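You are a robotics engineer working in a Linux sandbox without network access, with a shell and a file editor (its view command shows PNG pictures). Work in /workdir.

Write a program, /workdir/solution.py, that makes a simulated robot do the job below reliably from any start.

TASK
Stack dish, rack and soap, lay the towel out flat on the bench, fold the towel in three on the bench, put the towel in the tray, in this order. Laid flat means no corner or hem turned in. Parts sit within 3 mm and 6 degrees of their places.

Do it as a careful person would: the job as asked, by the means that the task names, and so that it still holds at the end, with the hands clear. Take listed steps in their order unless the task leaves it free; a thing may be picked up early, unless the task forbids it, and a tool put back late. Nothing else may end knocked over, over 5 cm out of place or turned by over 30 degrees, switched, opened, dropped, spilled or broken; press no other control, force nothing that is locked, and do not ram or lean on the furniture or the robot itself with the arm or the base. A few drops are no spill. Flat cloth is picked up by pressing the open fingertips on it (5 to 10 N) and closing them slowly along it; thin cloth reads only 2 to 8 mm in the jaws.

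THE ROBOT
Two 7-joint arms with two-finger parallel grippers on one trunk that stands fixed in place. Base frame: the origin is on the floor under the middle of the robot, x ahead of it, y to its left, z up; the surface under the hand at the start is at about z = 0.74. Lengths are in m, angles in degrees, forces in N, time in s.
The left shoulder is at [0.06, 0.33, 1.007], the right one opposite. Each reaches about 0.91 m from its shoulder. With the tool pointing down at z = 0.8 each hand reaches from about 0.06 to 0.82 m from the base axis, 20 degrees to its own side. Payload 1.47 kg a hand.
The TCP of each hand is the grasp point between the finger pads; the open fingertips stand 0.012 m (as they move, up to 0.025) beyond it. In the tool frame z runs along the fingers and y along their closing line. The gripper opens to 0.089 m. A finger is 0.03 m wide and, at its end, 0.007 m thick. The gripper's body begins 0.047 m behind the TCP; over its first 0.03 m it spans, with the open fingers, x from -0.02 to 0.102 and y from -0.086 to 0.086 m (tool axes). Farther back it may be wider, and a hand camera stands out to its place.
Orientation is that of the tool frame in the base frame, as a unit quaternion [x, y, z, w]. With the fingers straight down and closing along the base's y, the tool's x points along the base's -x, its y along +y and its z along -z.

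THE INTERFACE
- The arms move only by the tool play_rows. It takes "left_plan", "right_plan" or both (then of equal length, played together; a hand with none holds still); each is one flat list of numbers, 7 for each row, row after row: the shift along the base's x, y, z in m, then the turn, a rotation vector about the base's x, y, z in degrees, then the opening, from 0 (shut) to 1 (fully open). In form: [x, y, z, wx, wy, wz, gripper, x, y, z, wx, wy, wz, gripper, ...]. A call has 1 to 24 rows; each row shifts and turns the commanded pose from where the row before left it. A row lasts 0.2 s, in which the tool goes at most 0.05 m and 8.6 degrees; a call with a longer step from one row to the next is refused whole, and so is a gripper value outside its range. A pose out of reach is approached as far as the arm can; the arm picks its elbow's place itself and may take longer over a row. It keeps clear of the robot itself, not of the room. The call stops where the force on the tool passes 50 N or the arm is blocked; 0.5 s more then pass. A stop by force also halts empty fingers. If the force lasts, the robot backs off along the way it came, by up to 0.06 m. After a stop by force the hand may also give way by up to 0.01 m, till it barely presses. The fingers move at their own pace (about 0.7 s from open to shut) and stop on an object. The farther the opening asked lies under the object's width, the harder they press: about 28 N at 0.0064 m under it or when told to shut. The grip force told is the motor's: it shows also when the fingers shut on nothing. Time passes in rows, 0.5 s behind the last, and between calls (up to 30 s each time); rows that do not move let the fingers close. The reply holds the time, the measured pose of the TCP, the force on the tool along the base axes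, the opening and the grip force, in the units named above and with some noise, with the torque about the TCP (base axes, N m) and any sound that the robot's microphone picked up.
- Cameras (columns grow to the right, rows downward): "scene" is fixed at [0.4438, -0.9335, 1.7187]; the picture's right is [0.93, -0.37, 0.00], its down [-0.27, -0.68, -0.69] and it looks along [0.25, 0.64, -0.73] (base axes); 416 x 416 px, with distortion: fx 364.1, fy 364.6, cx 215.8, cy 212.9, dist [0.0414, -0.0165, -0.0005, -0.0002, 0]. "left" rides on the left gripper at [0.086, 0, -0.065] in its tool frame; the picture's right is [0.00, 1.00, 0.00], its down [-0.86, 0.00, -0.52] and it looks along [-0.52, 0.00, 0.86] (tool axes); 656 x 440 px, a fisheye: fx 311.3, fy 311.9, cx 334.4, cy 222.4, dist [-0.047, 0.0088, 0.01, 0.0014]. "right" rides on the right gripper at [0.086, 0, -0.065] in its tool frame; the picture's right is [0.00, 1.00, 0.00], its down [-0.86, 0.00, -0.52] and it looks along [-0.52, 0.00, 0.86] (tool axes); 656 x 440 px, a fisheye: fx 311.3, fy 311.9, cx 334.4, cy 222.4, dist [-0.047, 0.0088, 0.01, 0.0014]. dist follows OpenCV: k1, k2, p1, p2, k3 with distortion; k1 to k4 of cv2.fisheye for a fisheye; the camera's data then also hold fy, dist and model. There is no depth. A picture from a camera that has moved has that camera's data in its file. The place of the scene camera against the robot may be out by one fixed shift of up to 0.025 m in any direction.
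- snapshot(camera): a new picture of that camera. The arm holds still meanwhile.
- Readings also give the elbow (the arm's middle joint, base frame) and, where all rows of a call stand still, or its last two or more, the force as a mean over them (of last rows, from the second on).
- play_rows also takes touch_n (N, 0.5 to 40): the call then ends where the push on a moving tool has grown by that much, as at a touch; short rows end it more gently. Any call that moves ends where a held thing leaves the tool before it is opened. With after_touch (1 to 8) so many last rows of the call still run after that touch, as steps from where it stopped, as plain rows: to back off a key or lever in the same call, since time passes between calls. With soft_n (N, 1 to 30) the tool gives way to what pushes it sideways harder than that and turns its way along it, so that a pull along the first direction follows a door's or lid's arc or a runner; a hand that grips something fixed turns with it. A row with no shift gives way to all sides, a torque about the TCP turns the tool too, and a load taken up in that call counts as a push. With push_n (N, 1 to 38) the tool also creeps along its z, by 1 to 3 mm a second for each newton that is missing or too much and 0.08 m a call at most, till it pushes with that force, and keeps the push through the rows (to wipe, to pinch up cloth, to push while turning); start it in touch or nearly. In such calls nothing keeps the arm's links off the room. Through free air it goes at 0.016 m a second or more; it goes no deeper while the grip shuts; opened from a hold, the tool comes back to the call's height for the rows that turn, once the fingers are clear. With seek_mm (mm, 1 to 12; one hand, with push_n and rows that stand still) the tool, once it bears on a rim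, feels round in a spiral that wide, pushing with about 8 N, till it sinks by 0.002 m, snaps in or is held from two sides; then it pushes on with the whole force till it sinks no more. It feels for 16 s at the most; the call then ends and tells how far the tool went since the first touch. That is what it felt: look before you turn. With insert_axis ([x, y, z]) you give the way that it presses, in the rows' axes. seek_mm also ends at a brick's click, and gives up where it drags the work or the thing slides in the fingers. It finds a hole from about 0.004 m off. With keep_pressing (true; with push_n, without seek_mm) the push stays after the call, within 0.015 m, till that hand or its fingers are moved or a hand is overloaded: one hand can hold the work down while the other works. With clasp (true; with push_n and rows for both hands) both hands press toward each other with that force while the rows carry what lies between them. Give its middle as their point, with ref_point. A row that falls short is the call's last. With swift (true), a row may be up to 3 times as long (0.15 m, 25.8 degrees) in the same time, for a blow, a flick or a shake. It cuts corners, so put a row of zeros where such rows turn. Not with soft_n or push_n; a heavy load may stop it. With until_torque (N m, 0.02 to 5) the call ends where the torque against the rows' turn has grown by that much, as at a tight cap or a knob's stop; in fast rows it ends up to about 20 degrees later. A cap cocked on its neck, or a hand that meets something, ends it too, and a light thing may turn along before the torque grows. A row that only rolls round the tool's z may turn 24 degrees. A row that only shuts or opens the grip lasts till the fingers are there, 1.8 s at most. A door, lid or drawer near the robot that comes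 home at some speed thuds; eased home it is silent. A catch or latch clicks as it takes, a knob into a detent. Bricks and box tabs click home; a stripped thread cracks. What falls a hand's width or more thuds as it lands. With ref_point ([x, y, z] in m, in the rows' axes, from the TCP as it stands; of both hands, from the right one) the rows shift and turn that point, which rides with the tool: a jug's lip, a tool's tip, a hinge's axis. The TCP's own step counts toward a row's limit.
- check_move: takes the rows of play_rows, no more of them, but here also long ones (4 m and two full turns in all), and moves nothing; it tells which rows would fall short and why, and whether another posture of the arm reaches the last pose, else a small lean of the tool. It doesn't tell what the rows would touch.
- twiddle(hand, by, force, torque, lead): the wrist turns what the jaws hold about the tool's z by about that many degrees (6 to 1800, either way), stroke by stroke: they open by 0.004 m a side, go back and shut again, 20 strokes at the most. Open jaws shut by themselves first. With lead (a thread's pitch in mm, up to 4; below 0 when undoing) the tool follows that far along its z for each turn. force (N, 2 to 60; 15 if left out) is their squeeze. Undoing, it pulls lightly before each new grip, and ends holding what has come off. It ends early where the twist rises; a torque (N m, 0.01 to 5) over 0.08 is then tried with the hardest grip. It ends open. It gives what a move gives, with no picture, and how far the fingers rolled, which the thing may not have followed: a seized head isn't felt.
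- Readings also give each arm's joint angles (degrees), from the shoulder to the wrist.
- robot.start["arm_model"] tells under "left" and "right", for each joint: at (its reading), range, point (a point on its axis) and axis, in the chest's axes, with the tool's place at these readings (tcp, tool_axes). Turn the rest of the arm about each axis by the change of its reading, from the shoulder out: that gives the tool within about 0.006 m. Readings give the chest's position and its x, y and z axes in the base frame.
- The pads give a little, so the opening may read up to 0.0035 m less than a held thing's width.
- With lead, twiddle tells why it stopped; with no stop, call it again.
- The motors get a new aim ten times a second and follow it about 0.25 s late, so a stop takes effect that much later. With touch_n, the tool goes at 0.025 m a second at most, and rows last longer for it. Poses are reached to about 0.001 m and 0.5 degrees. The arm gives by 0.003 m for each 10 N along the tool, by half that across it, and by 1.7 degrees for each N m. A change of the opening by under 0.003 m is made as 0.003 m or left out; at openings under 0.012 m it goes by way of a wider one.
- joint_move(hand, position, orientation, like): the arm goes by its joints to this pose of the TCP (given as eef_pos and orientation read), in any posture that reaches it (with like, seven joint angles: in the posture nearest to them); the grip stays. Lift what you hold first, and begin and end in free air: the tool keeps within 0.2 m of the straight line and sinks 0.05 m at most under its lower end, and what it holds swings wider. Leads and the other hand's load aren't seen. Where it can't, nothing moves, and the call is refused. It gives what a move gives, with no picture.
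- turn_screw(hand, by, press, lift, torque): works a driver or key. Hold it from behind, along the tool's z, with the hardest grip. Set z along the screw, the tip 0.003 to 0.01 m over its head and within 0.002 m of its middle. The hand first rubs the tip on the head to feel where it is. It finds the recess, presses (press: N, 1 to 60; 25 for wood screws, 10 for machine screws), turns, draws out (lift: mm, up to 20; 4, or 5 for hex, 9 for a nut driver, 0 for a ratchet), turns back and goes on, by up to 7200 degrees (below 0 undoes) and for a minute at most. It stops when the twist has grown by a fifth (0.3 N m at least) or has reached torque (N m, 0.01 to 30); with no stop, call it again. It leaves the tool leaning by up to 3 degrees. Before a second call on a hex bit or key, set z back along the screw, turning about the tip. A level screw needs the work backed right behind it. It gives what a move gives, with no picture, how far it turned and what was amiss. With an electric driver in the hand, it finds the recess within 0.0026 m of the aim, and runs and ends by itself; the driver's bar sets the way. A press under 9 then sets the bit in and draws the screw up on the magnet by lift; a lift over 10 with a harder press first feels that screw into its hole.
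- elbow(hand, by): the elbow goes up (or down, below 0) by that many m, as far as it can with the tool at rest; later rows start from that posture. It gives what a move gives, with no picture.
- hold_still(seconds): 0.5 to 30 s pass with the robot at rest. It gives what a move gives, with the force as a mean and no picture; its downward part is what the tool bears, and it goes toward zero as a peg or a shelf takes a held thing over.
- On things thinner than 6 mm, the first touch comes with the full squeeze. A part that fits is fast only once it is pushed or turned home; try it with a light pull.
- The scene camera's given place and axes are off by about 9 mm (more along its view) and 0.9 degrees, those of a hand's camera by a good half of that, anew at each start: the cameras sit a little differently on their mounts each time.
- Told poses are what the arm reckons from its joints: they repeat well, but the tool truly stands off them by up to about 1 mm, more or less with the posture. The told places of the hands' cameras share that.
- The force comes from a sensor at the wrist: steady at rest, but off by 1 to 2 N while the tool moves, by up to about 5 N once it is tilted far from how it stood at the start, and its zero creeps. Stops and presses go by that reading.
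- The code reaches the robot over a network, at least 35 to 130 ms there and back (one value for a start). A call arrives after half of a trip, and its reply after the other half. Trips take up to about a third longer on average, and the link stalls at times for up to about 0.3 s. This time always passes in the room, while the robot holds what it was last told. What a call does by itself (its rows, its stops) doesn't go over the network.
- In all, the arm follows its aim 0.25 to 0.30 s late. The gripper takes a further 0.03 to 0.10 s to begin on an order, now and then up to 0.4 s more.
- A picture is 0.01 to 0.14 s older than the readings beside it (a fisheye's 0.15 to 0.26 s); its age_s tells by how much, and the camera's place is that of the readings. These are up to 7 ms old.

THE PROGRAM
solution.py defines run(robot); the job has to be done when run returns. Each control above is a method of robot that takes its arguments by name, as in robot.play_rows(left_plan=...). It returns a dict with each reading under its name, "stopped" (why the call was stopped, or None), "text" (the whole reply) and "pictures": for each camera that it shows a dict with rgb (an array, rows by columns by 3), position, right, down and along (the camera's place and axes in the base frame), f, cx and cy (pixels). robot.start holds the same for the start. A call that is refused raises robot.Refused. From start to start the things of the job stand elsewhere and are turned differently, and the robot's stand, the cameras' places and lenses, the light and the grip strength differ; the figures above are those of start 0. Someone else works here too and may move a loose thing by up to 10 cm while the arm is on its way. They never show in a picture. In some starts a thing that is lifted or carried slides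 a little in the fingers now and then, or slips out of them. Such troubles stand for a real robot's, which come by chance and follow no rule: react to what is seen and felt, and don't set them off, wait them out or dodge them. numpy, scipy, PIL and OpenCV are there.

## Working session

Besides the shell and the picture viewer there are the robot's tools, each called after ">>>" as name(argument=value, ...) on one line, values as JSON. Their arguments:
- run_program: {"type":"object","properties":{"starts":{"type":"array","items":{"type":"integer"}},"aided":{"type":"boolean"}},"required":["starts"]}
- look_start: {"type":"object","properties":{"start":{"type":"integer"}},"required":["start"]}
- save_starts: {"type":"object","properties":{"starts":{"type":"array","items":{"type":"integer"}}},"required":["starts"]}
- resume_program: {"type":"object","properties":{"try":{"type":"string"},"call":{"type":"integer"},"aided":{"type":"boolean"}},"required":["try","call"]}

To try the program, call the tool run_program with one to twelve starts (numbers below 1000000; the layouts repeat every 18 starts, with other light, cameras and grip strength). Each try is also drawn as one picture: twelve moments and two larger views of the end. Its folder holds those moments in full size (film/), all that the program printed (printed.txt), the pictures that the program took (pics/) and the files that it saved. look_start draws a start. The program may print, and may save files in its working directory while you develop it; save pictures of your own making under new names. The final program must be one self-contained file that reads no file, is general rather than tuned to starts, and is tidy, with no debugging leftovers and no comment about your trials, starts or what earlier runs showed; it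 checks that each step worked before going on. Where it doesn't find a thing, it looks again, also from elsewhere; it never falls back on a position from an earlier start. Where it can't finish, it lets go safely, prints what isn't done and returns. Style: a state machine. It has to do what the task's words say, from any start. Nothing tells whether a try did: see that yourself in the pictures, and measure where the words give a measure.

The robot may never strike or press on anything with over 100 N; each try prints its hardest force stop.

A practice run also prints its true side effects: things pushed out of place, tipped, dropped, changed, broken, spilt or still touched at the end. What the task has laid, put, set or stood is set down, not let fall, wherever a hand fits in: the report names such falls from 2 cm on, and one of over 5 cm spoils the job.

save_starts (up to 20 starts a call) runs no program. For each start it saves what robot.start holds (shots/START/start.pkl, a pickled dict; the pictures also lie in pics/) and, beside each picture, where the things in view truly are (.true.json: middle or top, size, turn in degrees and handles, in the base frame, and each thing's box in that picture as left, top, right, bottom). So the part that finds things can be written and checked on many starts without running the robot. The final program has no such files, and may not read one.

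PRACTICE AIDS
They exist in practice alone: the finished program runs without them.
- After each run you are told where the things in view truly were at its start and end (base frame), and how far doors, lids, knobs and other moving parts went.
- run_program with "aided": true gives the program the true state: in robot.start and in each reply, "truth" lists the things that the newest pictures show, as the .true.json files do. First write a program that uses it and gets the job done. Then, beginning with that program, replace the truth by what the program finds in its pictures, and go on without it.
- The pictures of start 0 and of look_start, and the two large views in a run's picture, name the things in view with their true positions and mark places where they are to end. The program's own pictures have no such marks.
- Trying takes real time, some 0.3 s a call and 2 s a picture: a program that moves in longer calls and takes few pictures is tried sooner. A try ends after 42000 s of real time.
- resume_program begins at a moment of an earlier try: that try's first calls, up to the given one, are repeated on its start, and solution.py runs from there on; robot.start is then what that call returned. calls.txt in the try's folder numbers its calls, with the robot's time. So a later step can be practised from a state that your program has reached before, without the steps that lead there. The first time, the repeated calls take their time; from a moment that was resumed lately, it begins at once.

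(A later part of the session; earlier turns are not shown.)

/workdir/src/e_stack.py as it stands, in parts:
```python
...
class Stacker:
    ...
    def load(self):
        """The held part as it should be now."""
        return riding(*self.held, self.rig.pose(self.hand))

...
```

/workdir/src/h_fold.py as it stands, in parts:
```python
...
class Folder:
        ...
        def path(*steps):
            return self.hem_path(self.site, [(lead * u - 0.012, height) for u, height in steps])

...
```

View /workdir/pics/m1.png

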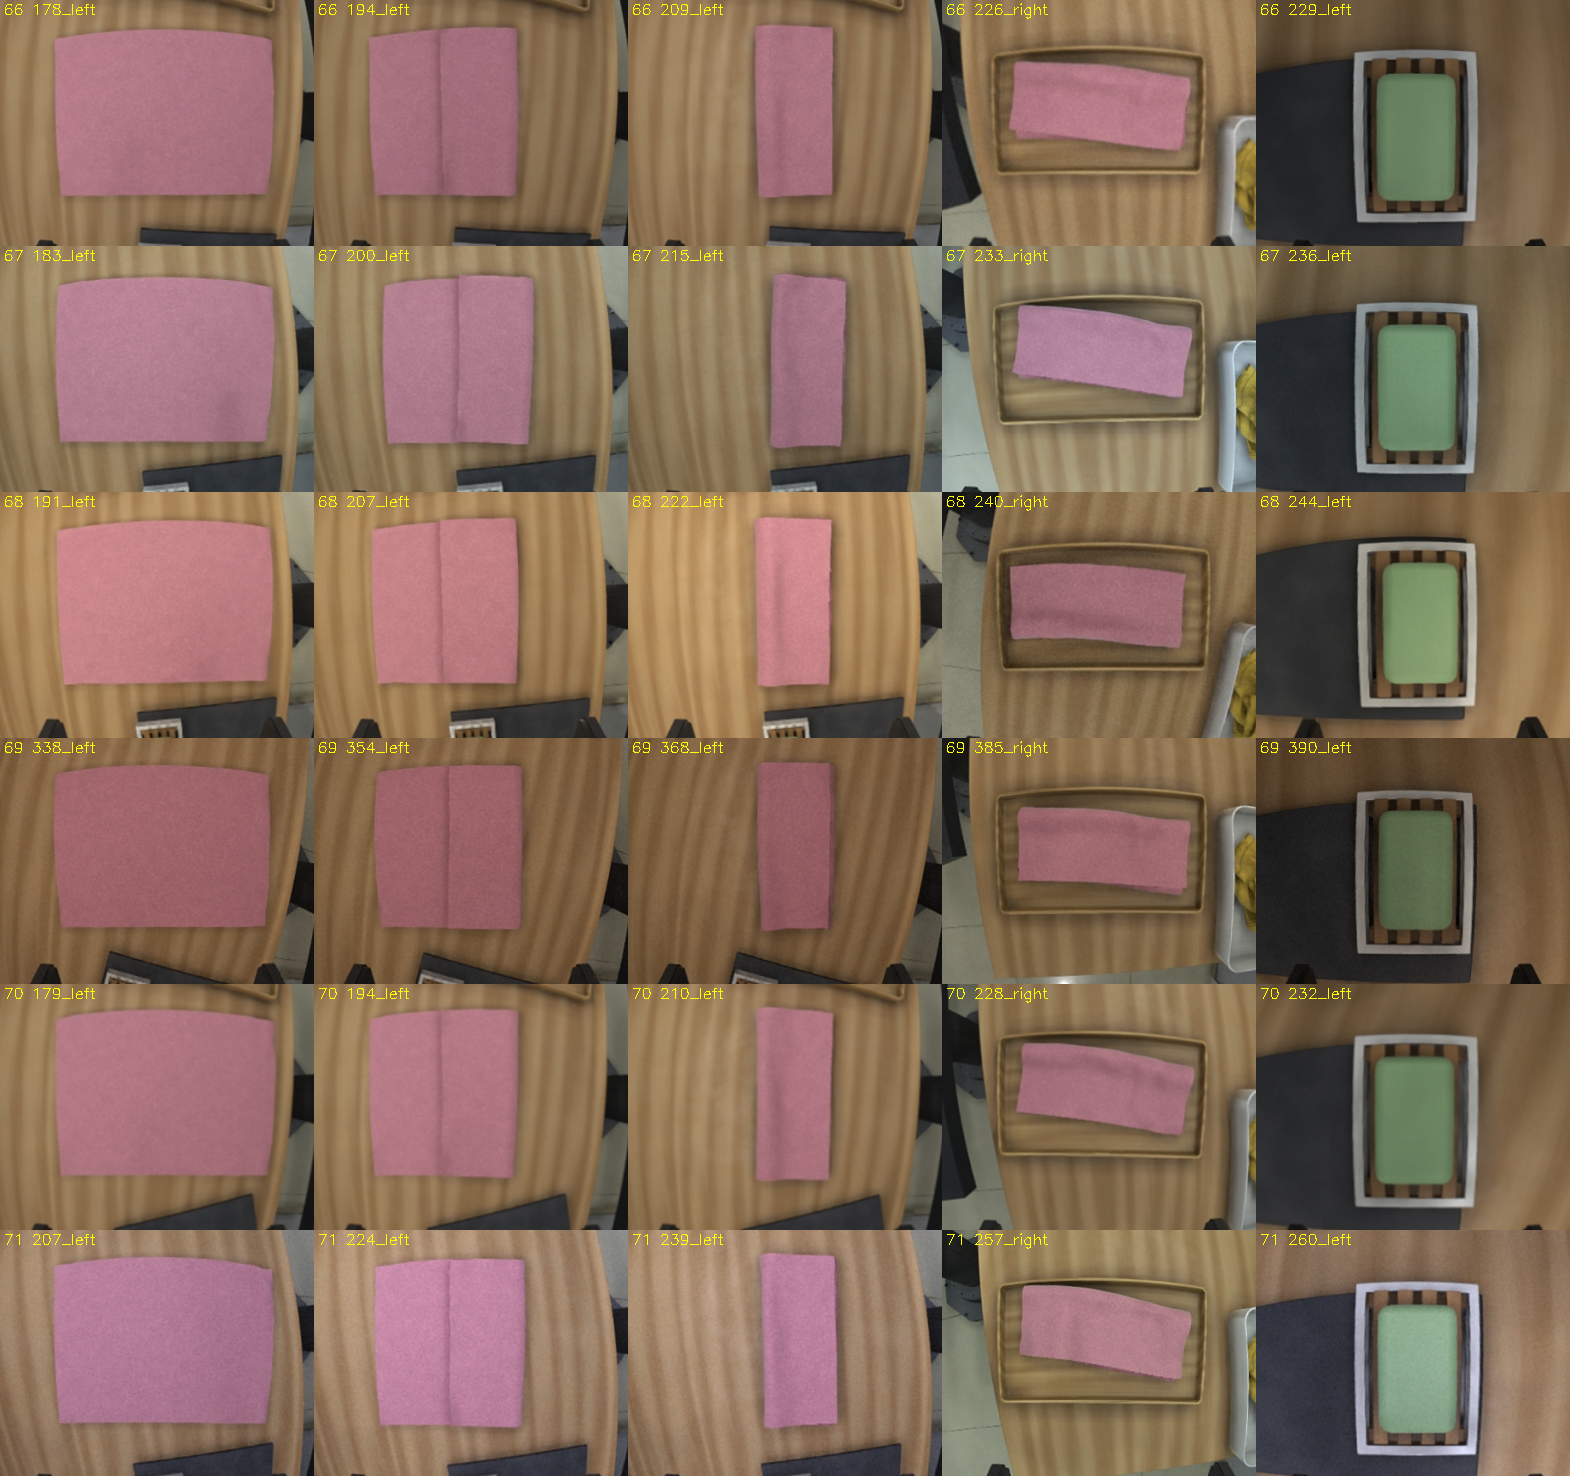

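View /workdir/pics/m2.png

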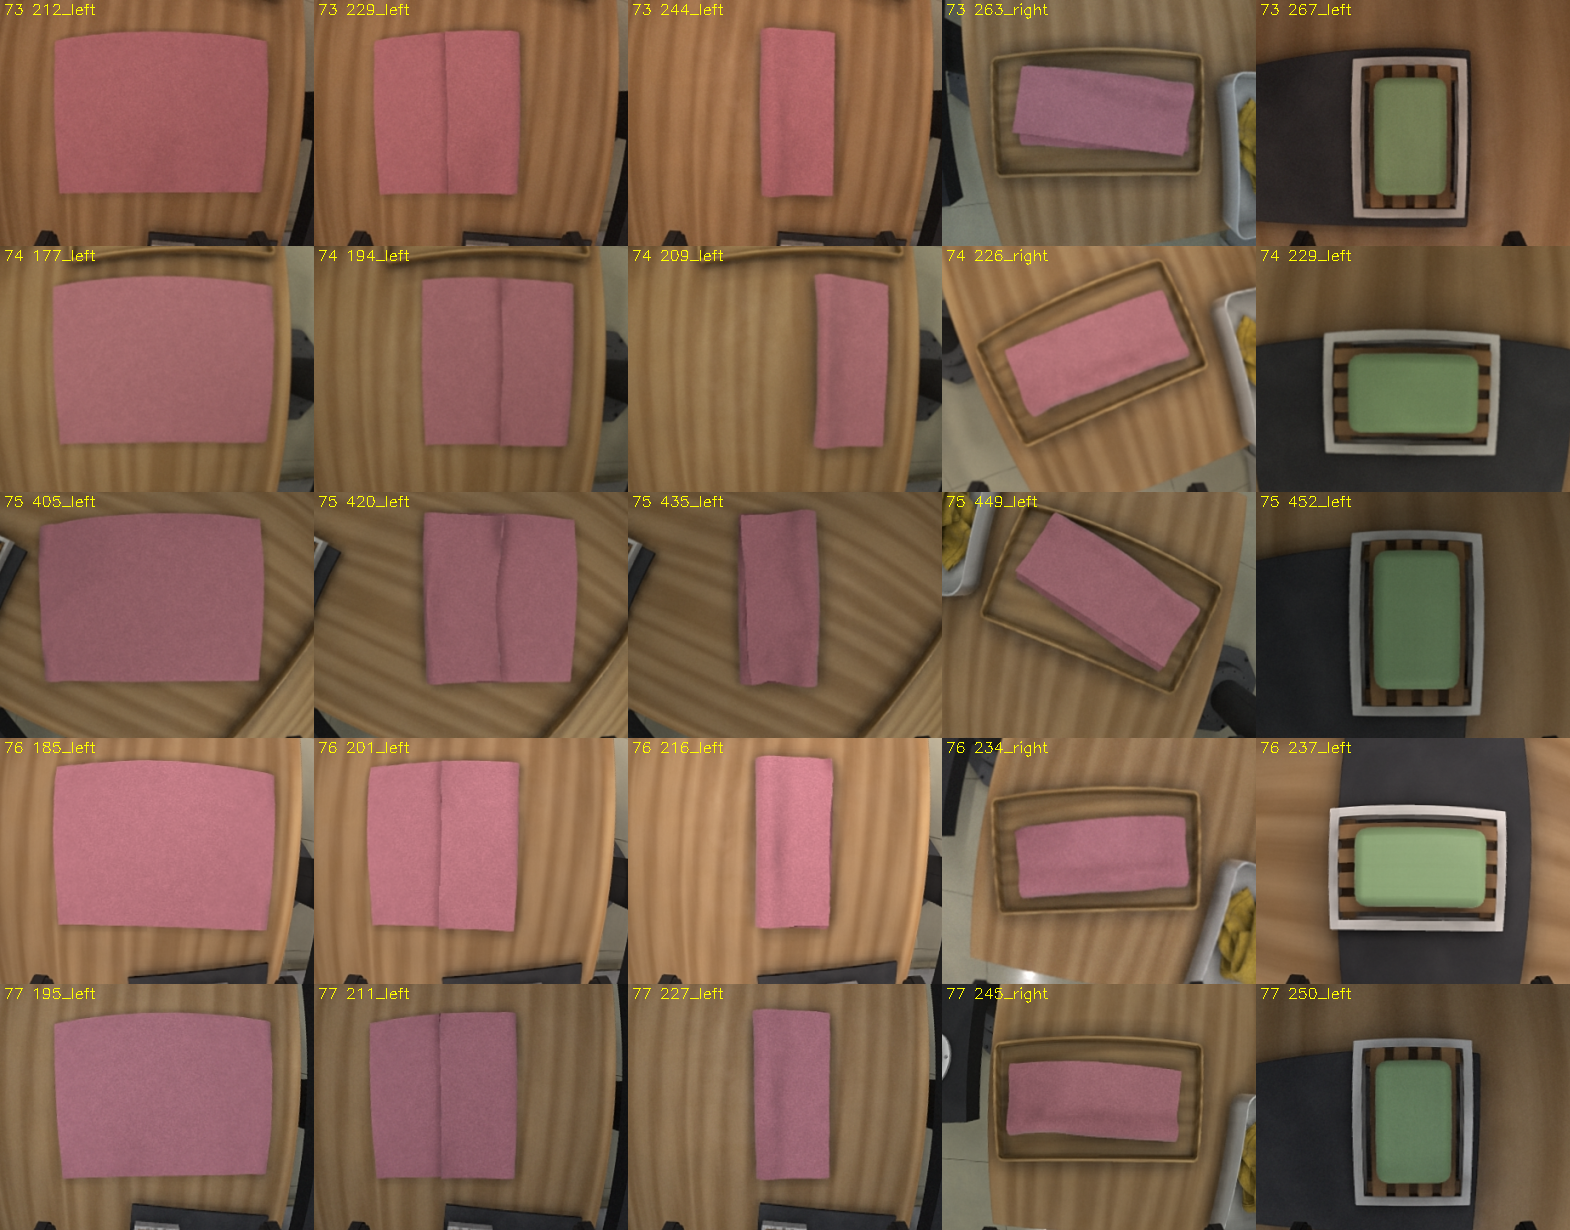

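View /workdir/pics/m.png

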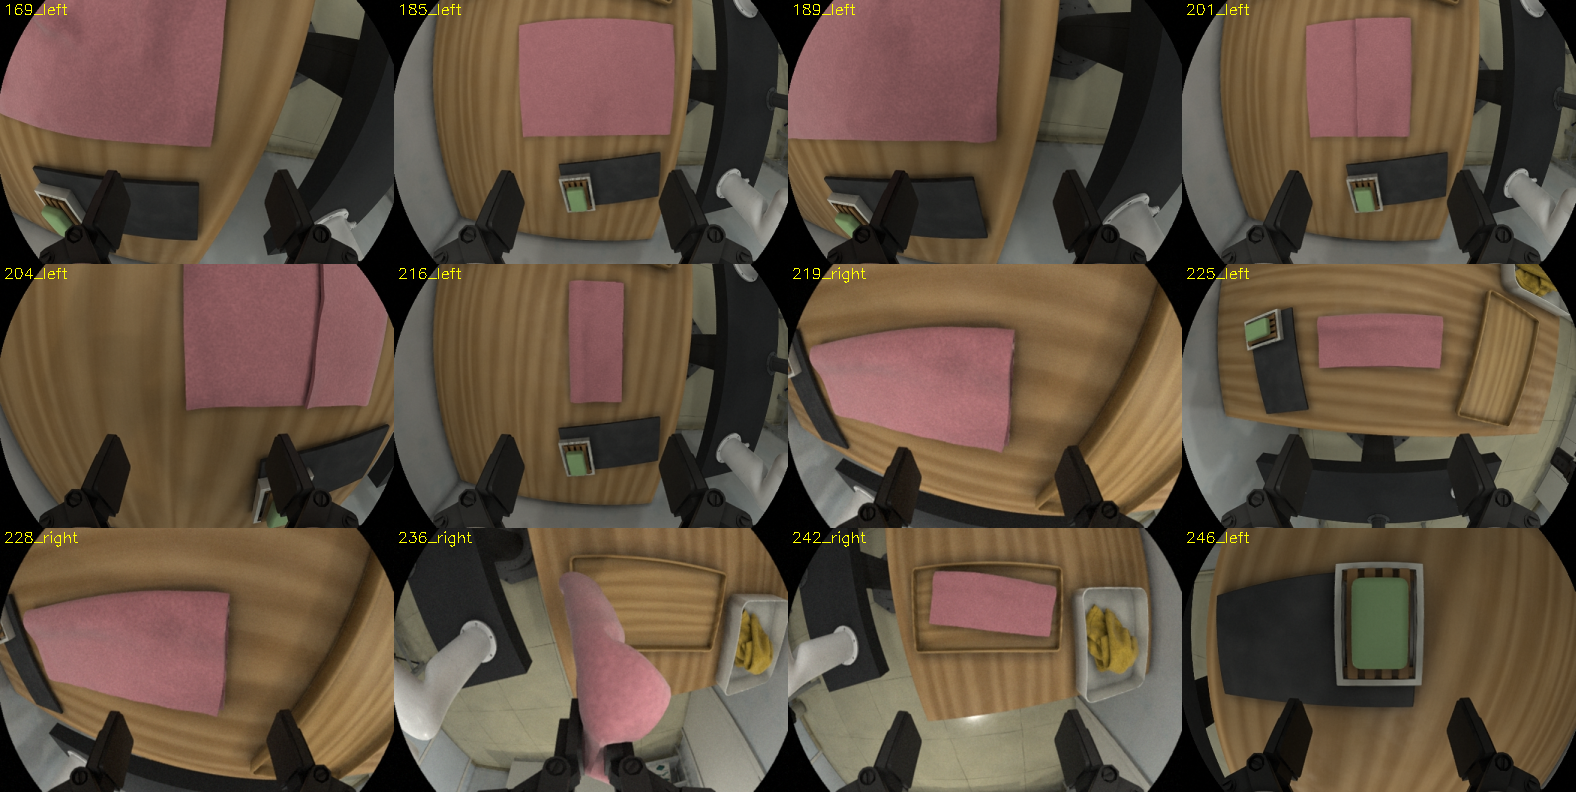

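```bash
cd /workdir && ls . src dev shots | head -150 | tr '\n' ' '; grep -n "^class \|^def \|    def " solution.py | sed -n 1,260p | tr '\n' ';' | sed 's/  */ /g'
```

```text
.: dev pics runs shots solution.py src start0  dev: NOTES.md a_motion_v1.py base.py c1.py chk.py d.sh e1.py e2.py e3.py e4.py e5.py e6.py e7.py e8.py e9.py f0.py f1.py f2.py f3.py g0.py g1.py g2.py g3.py h.py ins.py k1.py k2.py k3.py k4.py k5.py k6.py k7.py k8.py lay.py m1.py m2.py m3.py m4.py m5.py mk.sh mkres.py mont.py mounts14.pkl p1.py p2.py p3.py places.pkl q1.py q2.py q3.py q4.py q5.py q6.py q7.py r0.py r1.py r2.py r3.py r4.py r5.py r6.py rep.py s1.py s2.py s3.py s4.py side.py sim.py simv.py smoke.py src_029 sub.py t1.py t2.py t3.py t4.py t5.py t6.py top.py tray.py v.py v1.py v2.py v3.py v4.py v5.py v6.py v7.py why.py wrapl.py x_common.py  shots: 0 1 10 11 12 13 14 15 16 17 2 3 4 5 6 7 8 9  src: a_motion.py b_vision.py c_parts.py d_eyes.py e_stack.py f_cloth.py g_open.py h_fold.py j_job.py 25:class Trouble(Exception):;31:def unit(v):;36:def length(v):;40:def heading(deg):;44:def bearing(v):;48:def wrap(deg, period=360.0):;52:def across(v):;56:def at(xy, z):;61:def turn_z(deg):;65:def tip_reach(opening):;70:class Patch:;73: def __init__(self, middle, angle, size):;79: def local(self, p):;82: def place(self, uv):;85: def corners(self):;88: def outline(self, count=8):;92: def gap(self, p):;97: def gap_to(self, other):;101:class Pose:;107: def __init__(self, p, yaw=0.0, lean=(0.0, 0.0)):;115: def from_axes(p, axes, near_yaw):;121: def moved_to(self, p):;124: def raised(self, dz):;127: def backed(self, distance):;130: def tips(self):;133: def toward(self, other, s):;138:def in_step(paths, step=0.04, turn=8.0, gentle=False):;156:class Arm:;164: def __init__(self, model, chest, chest_axes, side):;176: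 def forward(self, q):;188: def balls(self, q):;200: def linearise(self, q, pose):;210: def track(self, q, poses):;219: def easy_posture(self, pose):;230: def swivels(self, q, pose, count=14):;240: def azimuth(self, p):;243: def slack(self, p, z):;250:class Rig:;255: def __init__(self, robot):;264: def opening(self, hand):;267: def wrench(self, hand):;270: def joints(self, hand):;273: def pose(self, hand):;279: def easy_yaw(self, hand, p, yaw, period=180.0, bias=0.0):;284: def room_gap(self, points):;290: def spare(self, hand, tips, lean):;299: def reaching(self, hand, xy, height, yaw, way=None, most=65.0, room=0.0):;308: def above(self, hand, dz, pose=None):;314: def margin(self, hand, q, other=None):;329: def best_posture(self, hand, path, other=None):;340: def pick(self, hand, plans, other=None):;353: def play(self, rows, **options):;365: def follow(self, paths, step=0.04, turn=8.0, grips=None, gentle=False, settle=0, **options):;367: def pieces():;386: def home_in(self, hand, pose, tolerance=0.0005):;394: def make_room(self, hand, poses):;419: def move_joints(self, hand, pose, q):;431: def go(self, hand, pose, then=(), grip=None, settle=0):;450: def set_grip(self, grips, rows=1, **options):;463:class View:;466: def __init__(self, rig, hand, picture, mount):;477: def camera(self, mount=None):;483: def project(self, points, mount=None):;491: def unhidden(self, rig):;514: def sample(self, image, pixels):;518: def classes(self, points):;530:class Grid:;533: def __init__(self, middle, half, z, pitch):;539: def place(self, pixels):;542: def pixels(self, xy):;545: def read(self, image, xy):;549: def blobs(self, mask, least_area):;555: def box(self, mask):;562: def match(self, evidence, size, angles, profile):;570: def fit(angle):;581:def find_bench(views):;591:def find_tray(view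, bench):;603:def find_clutter(views, bench, known):;625:def edge_marks(look):;633: def rectangle(x, y, z, outward, spare, count):;656:class Part:;661: def __init__(self, kind, p, axes, held=False):;670: def place(self, local):;673: def nudged(self, change):;676: def raised(self, dz):;679: def reversed(self):;682: def facing(self, yaw):;686: def edges(self, eye):;701: def covers(self, eye, points):;712:def match_edges(view, part, others, reach):;737:def adjust(parts, matches, scale, heights, mount=None):;742: def misses(change):;763:def fit_parts(views, parts, reaches, heights=(), rest=(), mount=None):;778:def calibrate(views, sightings, mount):;794:def refit(views, guess):;808:def guess_part(view, kind, bench, around, half, z):;826:def match_slats(grid, brightness):;841:def find_part(view, kind, bench, around, half, z=BOARD_Z + 0.015):;848:def find_board(views, bench):;862:class Eyes:;865: def __init__(self, rig):;869: def look(self, hand):;873: def rise(self, hand, z):;879: def look_over(self, hand, target, height, turn, lean):;894: def park(self, hand):;917:def grasps(part):;941:def finger_room(tcp, axes, opening, obstacles):;951:def finger_rooms(part, obstacles):;955:def obstacle(part):;959:def carried(tool, part, goal):;965:def riding(part, before, after):;971:def offset(part, goal):;978:class Stacker:;981: def __init__(self, rig, eyes, hand, board):;987: def survey(self, twist=0.0):;1006: def search(self, kind):;1019: def recheck(self, view, kind):;1031: def relocate(self):;1038: def obstacles(self, kind):;1041: def site_cost(self, dish):;1062: def dish_site(self):;1080: def seat(self, kind):;1086: def plans(self, part, goal):;1103: def take(self, kind, goal):;1133: def load(self):;1137: def carry(self, goal, over=False):;1150: def sight(self):;1165: def lower(self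, goal):;1172: def let_go(self):;1178: def put_back(self):;1187: def set_dish(self):;1197: def stack(self, kind):;1214: def off_the_rim(self, free):;1222: def free_place(self, part):;1239: def slide(self, kind):;1255: def lay_flat(self, kind):;1272: def can_take(self, kind):;1276: def near_seat(self, kind, within):;1279: def inspect(self, top, leeway=1.0):;1303: def see_seated(self, kind):;1328:class Tip:;1331: def __init__(self, p, out, spread):;1335:class Sheet:;1338: def __init__(self, views, middle, half, z=CLOTH_Z):;1353: def tips(self, radius=0.05):;1373: def missing(self, xy):;1377: def strays_from(self, other):;1384: def frame(self, angle):;1390: def looks_folded(self, frame, folds):;1396: def bluntness(self, frame):;1405: def hem(self, angle, end):;1417: def edge(self, angle, end):;1419: def front(turn):;1431:def hanging_length(view, holder):;1445:class Worktop:;1448: def __init__(self, rig, board, tray, tall):;1455: def gap(self, xy):;1459: def finger_gap(self, xy):;1464: def tall_gap(self, xy):;1467: def site(self, cloth, hands, wishes=(), aloft=(), turns=range(-90, 91, 5), facing=0.0):;1478: def spare(axes, hand, point, height, most, along):;1507:def both(u, v, height, most, along=None):;1512:class Hands:;1515: def __init__(self, rig, eyes, top):;1526: def holding(self):;1529: def apart(self):;1532: def overlook(self, target, angle, z):;1551: def see_unmoved(self, hand, sheet):;1562: def fits(self, hand, grasp, opening):;1573: def grasp(self, hand, xy, yaw, opening, most=30.0):;1578: def tip_grasp(self, hand, tip, inset=DEEP):;1588: def pinch(self, grasps, opening, drift=(0.0, 0.0), force=7.0):;1603: def take_tip(self, hand, tip, cost, inset):;1629: def held_at(self, hand, xy, height, out, way=None):;1636: def carry(self, paths, step=0.03, **options):;1643: def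 let_go(self, hands, opening=0.04, drift=(0.0, 0.0), wipe=(0.0, 0.0)):;1655: def sink(self, hands):;1664: def put_down(self):;1683:def tip_opening(inset):;1687:def nearness(tip, before):;1693:class Opener:;1696: def __init__(self, hands):;1706: def trail_site(self, hand):;1714: def take_heap(self, sheet):;1731: def hang(self):;1747: def trail(self):;1757: def hand_over(self):;1764: def diagonal_poses(self, u, width, height):;1774: def trail_peaks(self):;1783: def take_peak(self):;1815:def hem_of(frame, end):;1819:class Folder:;1822: def __init__(self, hands):;1825: def corner_poses(self, u, width, height):;1830: def spread(self):;1838: def lay_out(self):;1846: def hem_grasps(self, hem, end, most=38.0):;1861: def take_hem(self, sheet, hem, end):;1871: def hem_path(self, frame, steps):;1882: def lay_anew(self, lead):;1884: def path(*steps):;1891: def pull_needed(self, frame):;1900: def fold(self, sheet, frame, end, flap, layers, pull=0.0):;1918:class Carrier:;1921: def __init__(self, hands):;1925: def lay_path(self, hand, lead, yaw):;1933: def plan(self, packet):;1953: def take(self, sheet, plan):;1964: def lay(self):;1979:class Job:;1982: def __init__(self, robot):;1993: def run(self):;2006: def withdraw(self):;2018: def look_round(self):;2040: def find_parts(self):;2048: def set_dish(self):;2054: def set_rack(self):;2060: def set_soap(self):;2071: def plan_room(self):;2078: def put_down(self):;2082: def look_at_towel(self):;2088: def check_flat(self):;2100: def choose_hem(self):;2111: def pick_up(self):;2116: def take_lowest_tip(self):;2127: def take_corners(self):;2136: def smooth(self):;2144: def fold(self):;2150: def check_first_fold(self):;2158: def check_packet(self):;2170: def carry(self):;2178: def check_stack(self):;2188:def run(robot):;
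```

```bash
cd /workdir && python3 - <<'EOF'
import json,glob,numpy as np,os
for d in sorted(glob.glob('shots/*'),key=lambda s:int(os.path.basename(s)) if os.path.basename(s).isdigit() else 0):
    T={}
    for f in glob.glob(d+'/pics/*.true.json'):
        j=json.load(open(f))
        L=j if isinstance(j,list) else j.get('things',j)
        for t in L: T[t['name']]=t
    if d.endswith('/0'): print(json.dumps(T)[:2500])
    b=T.get('small black work board'); s=T.get('white soap dish')
    if not b or not s: print(d,'-');continue
    tk=[k for k in b if 'turn' in k][0]
    a=np.radians(b[tk]); R=np.array([[np.cos(a),np.sin(a)],[-np.sin(a),np.cos(a)]])
    print(d,np.round(R@(np.array(s['middle'][:2])-b['middle'][:2]),3),s['middle'][2],round((s[tk]-b[tk]+180)%360-180))
EOF
```

```text
{"white soap dish": {"name": "white soap dish", "centre": [0.648, 0.344, 0.762], "size": [0.12, 0.084, 0.02], "yaw": 146.0, "tilt": 10, "foot_top_z": [0.74, 0.785], "box": [283, 216, 388, 300]}, "slatted soap rack": {"name": "slatted soap rack", "centre": [0.499, 0.274, 0.762], "size": [0.104, 0.068, 0.018], "yaw": -81.0, "tilt": 0, "foot_top_z": [0.753, 0.771], "box": [218, 116, 322, 190]}, "green soap": {"name": "green soap", "centre": [0.407, 0.263, 0.765], "size": [0.076, 0.046, 0.024], "yaw": -87.0, "tilt": 0, "foot_top_z": [0.753, 0.777], "box": [213, 48, 296, 100]}, "towel": {"name": "towel", "centre": [0.526, 0.056, 0.764], "corners": [[0.435, 0.028, 0.776], [0.536, -0.074, 0.75], [0.617, 0.137, 0.743], [0.579, 0.161, 0.772]], "top_z": 0.798, "own_corners": [[0.499, -0.046, 0.743], [0.585, 0.03, 0.743], [0.617, 0.137, 0.743], [0.449, 0.002, 0.772]], "lies_open": 0.21, "box": [75, 104, 203, 234]}, "bench": {"name": "bench", "top": [0.699, -0.065, 0.74], "size": [1.2, 0.8], "yaw": -94.0},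 "tray inside": {"name": "tray inside", "top": [0.519, -0.361, 0.745], "size": [0.2, 0.35], "yaw": -104.0}, "small black work board": {"name": "small black work board", "centre": [0.511, 0.275, 0.746], "size": [0.15, 0.28, 0.013], "yaw": -83.0, "tilt": 0, "foot_top_z": [0.74, 0.753], "box": [177, 30, 347, 264]}, "tray": {"name": "tray", "centre": [0.519, -0.361, 0.754], "size": [0.215, 0.365, 0.028], "yaw": -104.0, "tilt": 0, "foot_top_z": [0.74, 0.768], "box": [-10, 78, 66, 274]}}Traceback (most recent call last):
  File "<stdin>", line 11, in <module>
IndexError: list index out of range
```

```bash
cd /workdir; sed -n 1038,1084p solution.py; sed -n 1187,1213p solution.py; sed -n 1979,2189p solution.py
```

```text
    def obstacles(self, kind):
        return [obstacle(part) for part in self.parts.values() if part.kind != kind] + [(self.board, BOARD_Z)]

    def site_cost(self, dish):
        """How ill a level dish would stand here, or None if it cannot."""
        bench, board, patch = self.rig.bench, self.board, dish.patch
        others = [part for part in self.parts.values() if part.kind != "dish"]
        gap = min([0.03] + [patch.gap_to(part.patch) for part in others])
        reach = length(patch.middle - self.rig.arm[self.hand].shoulder[:2])
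        if gap < 0.007 or not 0.29 < reach < 0.68 or bench.gap(patch.corners()).max() > -0.02:
            return None
        if dish.p[2] > BOARD_Z + 0.003 and board.gap(patch.middle) < -0.026:
            cost = 40 * np.maximum(board.gap(patch.corners()), 0.0).max()
        elif dish.p[2] < BOARD_Z + 0.003 and board.gap_to(patch) > 0.008:
            cost = 2.0
        else:
            return None
        if not all(any(room > 0.005 for room in finger_rooms(part, [obstacle(dish)])) for part in others):
            return None
        inward = SIDE[self.hand] * (bench.local(board.middle)[1] - bench.local(patch.corners())[:, 1]).max()
        to_wall = bench.size[1] / 2 - abs(bench.local(patch.middle)[1])
        excess = np.maximum([0.03 - gap, inward - 0.06, 0.2 - to_wall, 0.36 - reach], 0.0)
        return cost + excess @ [40, 30, 40, 8]

    def dish_site(self):
        """Where the dish should go to stand firm and out of the towel's way; None if it stands well."""
        dish, sites = self.parts["dish"], []
        spots = [(u, v, BOARD_Z) for u in np.arange(-0.1, 0.101, 0.01)
                 for v in (-0.045, -0.03, -0.015, 0.0, 0.015, 0.03, 0.045)]
        spots += [(u, v, BENCH_Z) for u in (-0.22, -0.2, 0.2, 0.22) for v in (-0.04, 0.0, 0.04)]
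        for (u, v, z), turn in itertools.product(spots, (0, 90)):
            yaw = dish.yaw + wrap(self.board.angle + turn - dish.yaw, 180)
            site = Part("dish", at(self.board.place([u, v]), z + dish.size[2] / 2), turn_z(yaw))
            cost = self.site_cost(site)
            if cost is not None:
                sites.append((cost + abs(yaw - dish.yaw) / 300 + length(site.p - dish.p), site))
        here = self.site_cost(dish) if dish.tilt < 3 else None
        if not sites and here is None:
            raise Trouble("there is no room for the dish")
        cost, site = min(sites, key=lambda pair: pair[0], default=(np.inf, None))
        return None if here is not None and here < cost + 0.5 else site

    def seat(self, kind):
        """The place of the rack in the dish, or of the soap on the rack."""
        dish = self.parts["dish"]
        local = [0.0, 0.0, RACK_SEAT] if kind == "rack" else self.rack_offset / 2 + [0.0, 0.0, SOAP_SEAT]
        return Part(kind, dish.place(local), dish.axes)
    def set_dish(self):
        """Stands the dish where it is firm, if it is not there."""
        site = self.dish_site()
        if site is not None:
            site = site.facing(self.take("dish", site))
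            self.carry(site.raised(0.01), over=True)
            if self.lower(site.raised(-0.003)) > 0.008:
                raise Trouble("something is under the dish")
            self.let_go()

    def stack(self, kind):
        """Puts the rack in the dish or the soap on the rack."""
        rig, hand = self.rig, self.hand
        goal = self.seat(kind).facing(self.take(kind, self.seat(kind)))
        hover, stop = (0.021, GRIP_DEPTH["rack"] - 0.003) if kind == "rack" else (0.009, -0.002)
        self.carry(goal.raised(hover), over=True)
        for _ in range(8):
            if self.sight():
                free = rig.wrench(hand)
                if self.lower(goal.raised(stop)) < 0.0055:
                    self.let_go()
                    return
                goal = goal.nudged(np.r_[self.off_the_rim(free), 0.0, 0.0, 0.0])
                rig.follow({hand: rig.pose(hand).raised(0.006)})
            self.carry(goal.raised(hover))
        raise Trouble(f"the {kind} does not go into its place")

class Job:
    """The state machine. Each state is a method that does or checks one step and gives the next state."""

    def __init__(self, robot):
        self.rig = Rig(robot)
        self.eyes = Eyes(self.rig)
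        self.mishaps = (Trouble, robot.Refused, ValueError, LookupError)
        self.stacker = self.hands = self.opener = self.folder = self.carrier = None
        self.tray = self.clutter = self.sheet = self.choice = self.whereabouts = self.interrupted = None
        self.recovery = self.look_round
        self.undone = set(STEPS)
        self.searches = self.folds = self.hangs = self.smoothings = self.layings = 0
        self.free_end = NEAR

    def run(self):
        state, troubles = self.look_round, 0
        while state:
            try:
                state = state()
            except self.mishaps as trouble:
                print(f"{state.__name__}: {trouble}")
                state, troubles = self.recovery, troubles + 1
            if state and (troubles > MOST_TROUBLES or self.rig.now["clock"] > MOST_SECONDS):
                break
        self.withdraw()
        print("Not done: " + "; ".join(step for step in STEPS if step in self.undone) if self.undone else "Done.")

    def withdraw(self):
        """Sets down whatever is still held, and takes both hands clear."""
        for step in (self.stacker and self.stacker.put_back, self.hands and self.hands.put_down,
                     lambda: self.eyes.park("left"), lambda: self.eyes.park("right")):
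            try:
                if step:
                    step()
            except self.mishaps as trouble:
                print(f"withdraw: {trouble}")

    # ---- the stack

    def look_round(self):
        rig, eyes = self.rig, self.eyes
        views = [eyes.look(h) for h in HANDS]
        bench = rig.bench = rig.bench or find_bench(views)
        for aside in (-0.3, 0.3, -0.1, 0.1, None):
            board = find_board(views, bench)
            self.tray = next(filter(None, (find_tray(view, bench) for view in views[::-1])), None)
            if board and self.tray:
                break
            if aside is None:
                raise Trouble("the work board or the tray is not in sight")
            hand = "left" if aside > 0 else "right"
            eyes.park(OTHER[hand])
            views.append(eyes.look_over(hand, bench.place([-0.2, aside]), 0.4, 0, 20))
        self.clutter = find_clutter(views, bench, [Patch(board.middle, board.angle, board.size + 0.15), self.tray])
        self.stacker = Stacker(rig, eyes, "left", board)
        eyes.park("right")
        self.searches += 1
        self.stacker.survey(twist=7 * (self.searches - 1) % 25)
        self.recovery, self.interrupted = self.find_parts, self.set_dish
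        return self.set_dish if len(self.stacker.parts) == len(SIZES) else self.find_parts

    def find_parts(self):
        self.stacker.put_back()
        self.searches += 1
        if self.searches % 6 == 0:
            self.stacker.survey(twist=7 * (self.searches - 1) % 25)
        self.stacker.relocate()
        return self.interrupted

    def set_dish(self):
        self.stacker.set_dish()
        if not self.stacker.inspect("dish"):
            raise Trouble("the dish does not stand level")
        return self.set_rack

    def set_rack(self):
        self.interrupted = self.set_rack
        if self.stacker.parts["dish"].tilt > 4 and not self.stacker.near_seat("rack", 0.07):
            return self.set_dish
        return self.set_soap if self.stacker.see_seated("rack") else self.find_parts

    def set_soap(self):
        self.interrupted = self.set_soap
        if not self.stacker.near_seat("rack", 0.03):
            return self.set_rack
        if not self.stacker.see_seated("soap"):
            return self.find_parts
        self.undone.discard(STEPS[0])
        return self.plan_room if self.undone else None

    # ---- the towel

    def plan_room(self):
        top = Worktop(self.rig, self.stacker.board, self.tray, [self.stacker.parts["dish"].patch] + self.clutter)
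        self.hands = Hands(self.rig, self.eyes, top)
        self.opener, self.folder, self.carrier = Opener(self.hands), Folder(self.hands), Carrier(self.hands)
        self.recovery, self.whereabouts = self.put_down, self.hands.site
        return self.look_at_towel

    def put_down(self):
        self.hands.put_down()
        return self.look_at_towel

    def look_at_towel(self):
        self.sheet = self.hands.overlook(self.whereabouts.middle, self.whereabouts.angle,
                                         CLOTH_Z + self.folds * LAYER / 2)
        self.whereabouts = self.hands.site
        return (self.check_flat, self.check_first_fold, self.check_packet)[self.folds]

    def check_flat(self):
        self.folds = 0
        self.undone.update(STEPS[1:])
        frame = self.sheet.frame(self.hands.site.angle)
        if self.sheet.looks_folded(frame, 0):
            self.undone.discard(STEPS[1])
            self.smoothings, pull = 0, self.folder.pull_needed(frame)
            if pull is not None and self.folder.hem_grasps(hem_of(frame, NEAR), NEAR):
                self.choice = (frame, NEAR, TOWEL_SIZE[0] / 3, 1, pull)
                return self.fold
        return self.choose_hem

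    def choose_hem(self):
        """A hem to lay the towel anew by: best the one that hung free when it was last laid."""
        sheet, angle = self.sheet, self.hands.site.angle
        if sheet.area > HALF_OPEN and self.smoothings < 6:
            ends = [self.free_end] + ([FAR] if self.smoothings == 0 and sheet.area > NEARLY_OPEN else []) + [NEAR]
            for end, hem in [(end, sheet.hem(angle, end)) for end in ends] + [(NEAR, sheet.edge(angle, NEAR))]:
                if hem and hem.size[1] < TOWEL_SIZE.mean() and self.folder.hem_grasps(hem, end):
                    self.choice = (hem, end, NEAR if end == self.free_end == NEAR and hem.size[1] > 0.27 else FAR)
                    return self.smooth
        return self.pick_up

    def pick_up(self):
        self.hangs = self.smoothings = 0
        self.opener.take_heap(self.sheet)
        return self.take_lowest_tip

    def take_lowest_tip(self):
        self.opener.hang()
        self.opener.trail()
        self.hangs += 1
        if self.opener.drop > 0.43:
            return self.take_corners
        if self.hangs > 3:
            raise Trouble("no corner comes to hang lowest")
        self.opener.hand_over()
        return self.take_lowest_tip

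    def take_corners(self):
        self.opener.trail_peaks()
        self.opener.take_peak()
        if self.folder.spread() > TOWEL_SIZE[1]:
            raise Trouble("the hands do not hold a short hem")
        self.folder.lay_out()
        self.free_end = NEAR
        return self.look_at_towel

    def smooth(self):
        hem, end, lead = self.choice
        self.smoothings += 1
        self.folder.take_hem(self.sheet, hem, end)
        self.folder.lay_anew(lead)
        self.free_end = -lead
        return self.look_at_towel

    def fold(self):
        self.folds += 1
        self.free_end = FAR
        self.folder.fold(self.sheet, *self.choice)
        return self.look_at_towel

    def check_first_fold(self):
        self.folds = 1
        frame = self.sheet.frame(self.hands.site.angle)
        if self.sheet.looks_folded(frame, 1) and self.folder.hem_grasps(hem_of(frame, FAR), FAR):
            self.choice = (frame, FAR, frame.size[0] / 2 - 0.003, 2)
            return self.fold
        return self.check_flat

    def check_packet(self):
        sheet, top = self.sheet, self.hands.top
        top.tray = find_tray(sheet.views[0], self.rig.bench) or top.tray
        if not sheet.looks_folded(sheet.frame(sheet.box.angle + 90), 2):
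            return self.check_first_fold
        self.undone.discard(STEPS[2])
        overhang, self.choice = top.tray.gap(sheet.outline).max(), self.carrier.plan(sheet.box)
        if overhang < (0.0 if self.choice and self.layings < 3 else 0.01):
            self.undone.discard(STEPS[3])
            return self.check_stack
        return self.carry if self.choice else self.check_flat

    def carry(self):
        self.whereabouts = self.sheet.box
        self.carrier.take(self.sheet, self.choice)
        self.carrier.lay()
        self.layings += 1
        self.whereabouts = self.hands.top.tray
        return self.look_at_towel

    def check_stack(self):
        self.eyes.park("right")
        self.undone.add(STEPS[0])
        self.recovery = self.find_parts
        if not self.stacker.inspect("soap", leeway=1.4):
            raise Trouble("the stack has been disturbed")
        self.undone.discard(STEPS[0])
        return None


def run(robot):
    Job(robot).run()
```

```bash
cd /workdir && python3 - <<'EOF'
import json,glob,numpy as np,os
for d in sorted(glob.glob('shots/*'),key=lambda s:int(os.path.basename(s))):
    T={}
    for f in glob.glob(d+'/pics/*.true.json'):
        j=json.load(open(f))
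        L=j if isinstance(j,list) else j.get('things',j)
        for t in L: T[t['name']]=t
    b=T.get('small black work board'); s=T.get('white soap dish')
    if not b or not s: print(d,'-');continue
    a=np.radians(b['yaw']); R=np.array([[np.cos(a),np.sin(a)],[-np.sin(a),np.cos(a)]])
    print(d,np.round(R@(np.array(s['centre'][:2])-b['centre'][:2]),3),s['centre'][2],round((s['yaw']-b['yaw']+180)%360-180),'tilt',s['tilt'],sorted(set(T)-{'white soap dish','slatted soap rack','green soap','towel','bench','tray','tray inside','small black work board'}))
EOF
```

```text
shots/0 [-0.052  0.144] 0.762 -131 tilt 10 []
shots/1 [-0.001  0.09 ] 0.763 0 tilt 0 []
shots/2 [-0.079  0.14 ] 0.762 76 tilt 18 []
shots/3 [-0.054  0.111] 0.763 -34 tilt 0 []
shots/4 [-0.067  0.127] 0.763 -90 tilt 0 []
shots/5 [-0.083  0.112] 0.762 150 tilt 9 []
shots/6 [0.068 0.116] 0.763 71 tilt 0 []
shots/7 [-0.056  0.123] 0.763 125 tilt 0 []
shots/8 [0.   0.09] 0.763 0 tilt 0 []
shots/9 [-0.038  0.118] 0.763 -177 tilt 0 []
shots/10 [-0.045  0.117] 0.763 149 tilt 0 []
shots/11 [-0.036  0.112] 0.763 10 tilt 0 []
shots/12 [-0.03   0.148] 0.762 171 tilt 13 []
shots/13 [-0.056  0.134] 0.763 179 tilt 0 []
shots/14 [0.069 0.1  ] 0.763 169 tilt 0 []
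shots/15 [0.074 0.119] 0.763 -37 tilt 0 []
shots/16 [-0.052  0.117] 0.763 41 tilt 0 []
shots/17 [-0.066  0.107] 0.763 -24 tilt 0 []
```

View /workdir/start0/pics/000_left.png

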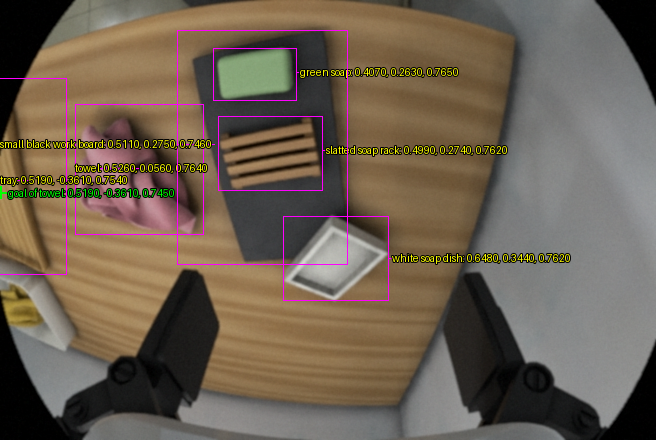

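```bash
cd /workdir && cmp solution.py runs/043_start77/solution.py && cmp solution.py runs/042_start54/solution.py && echo same; grep -n "open(\|truth\|pickle\|imwrite\|import \|print(" solution.py; grep -n -i "start [0-9]\|trial\|debug\|run [0-9]" solution.py; grep -c "" runs/04[23]_*/printed.txt | tr '\n' ' '; echo; grep -h -v "^Done" runs/04[23]_*/printed.txt | sed 's/stopped in row [0-9]*//' | sort | uniq -c; grep -l "left the tool" runs/04[23]_*/printed.txt; grep -l "take_" runs/04[23]_*/printed.txt
```

```text
same
8:import itertools
10:import cv2
11:import numpy as np
12:from scipy import ndimage, optimize
13:from scipy.spatial.transform import Rotation
1999:                print(f"{state.__name__}: {trouble}")
2004:        print("Not done: " + "; ".join(step for step in STEPS if step in self.undone) if self.undone else "Done.")
2014:                print(f"withdraw: {trouble}")
743:        trial = None if mount is None else mount + change[-6:]
744:        terms = [change[-6:] if mount is None else 0.5 * trial / MOUNT_SPREAD]
752:                seen_at = view.project(moved.edges(view.camera(trial)[0])[0], trial)
runs/042_start54/printed.txt:1 runs/042_start55/printed.txt:1 runs/042_start56/printed.txt:2 runs/042_start57/printed.txt:2 runs/042_start58/printed.txt:1 runs/042_start59/printed.txt:1 runs/042_start60/printed.txt:1 runs/042_start61/printed.txt:1 runs/042_start62/printed.txt:2 runs/042_start63/printed.txt:1 runs/042_start64/printed.txt:2 runs/042_start65/printed.txt:3 runs/043_start66/printed.txt:1 runs/043_start67/printed.txt:2 runs/043_start68/printed.txt:2 runs/043_start69/printed.txt:2 runs/043_start70/printed.txt:1 runs/043_start71/printed.txt:2 runs/043_start72/printed.txt:2 runs/043_start73/printed.txt:3 runs/043_start74/printed.txt:1 runs/043_start75/printed.txt:5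 runs/043_start76/printed.txt:1 runs/043_start77/printed.txt:1 
      1 carry: the towel has been moved
      2 set_dish: a move was stopped:  (left hand): the held thing left the tool; the commanded pose is now the measured one
      5 set_rack: a move was stopped:  (left hand): the held thing left the tool; the commanded pose is now the measured one
      1 set_rack: the rack has been moved
      1 set_soap: a move was stopped:  (left hand): the held thing left the tool; the commanded pose is now the measured one
      1 set_soap: the soap does not sit in its place
      1 set_soap: the soap has been moved
      3 take_corners: no corner trails clearly
      1 take_lowest_tip: no corner comes to hang lowest
      1 take_lowest_tip: no tip of the towel shows
runs/042_start56/printed.txt
runs/042_start62/printed.txt
runs/042_start65/printed.txt
runs/043_start68/printed.txt
runs/043_start71/printed.txt
runs/043_start73/printed.txt
runs/043_start75/printed.txt
runs/042_start57/printed.txt
runs/043_start69/printed.txt
runs/043_start75/printed.txt
```

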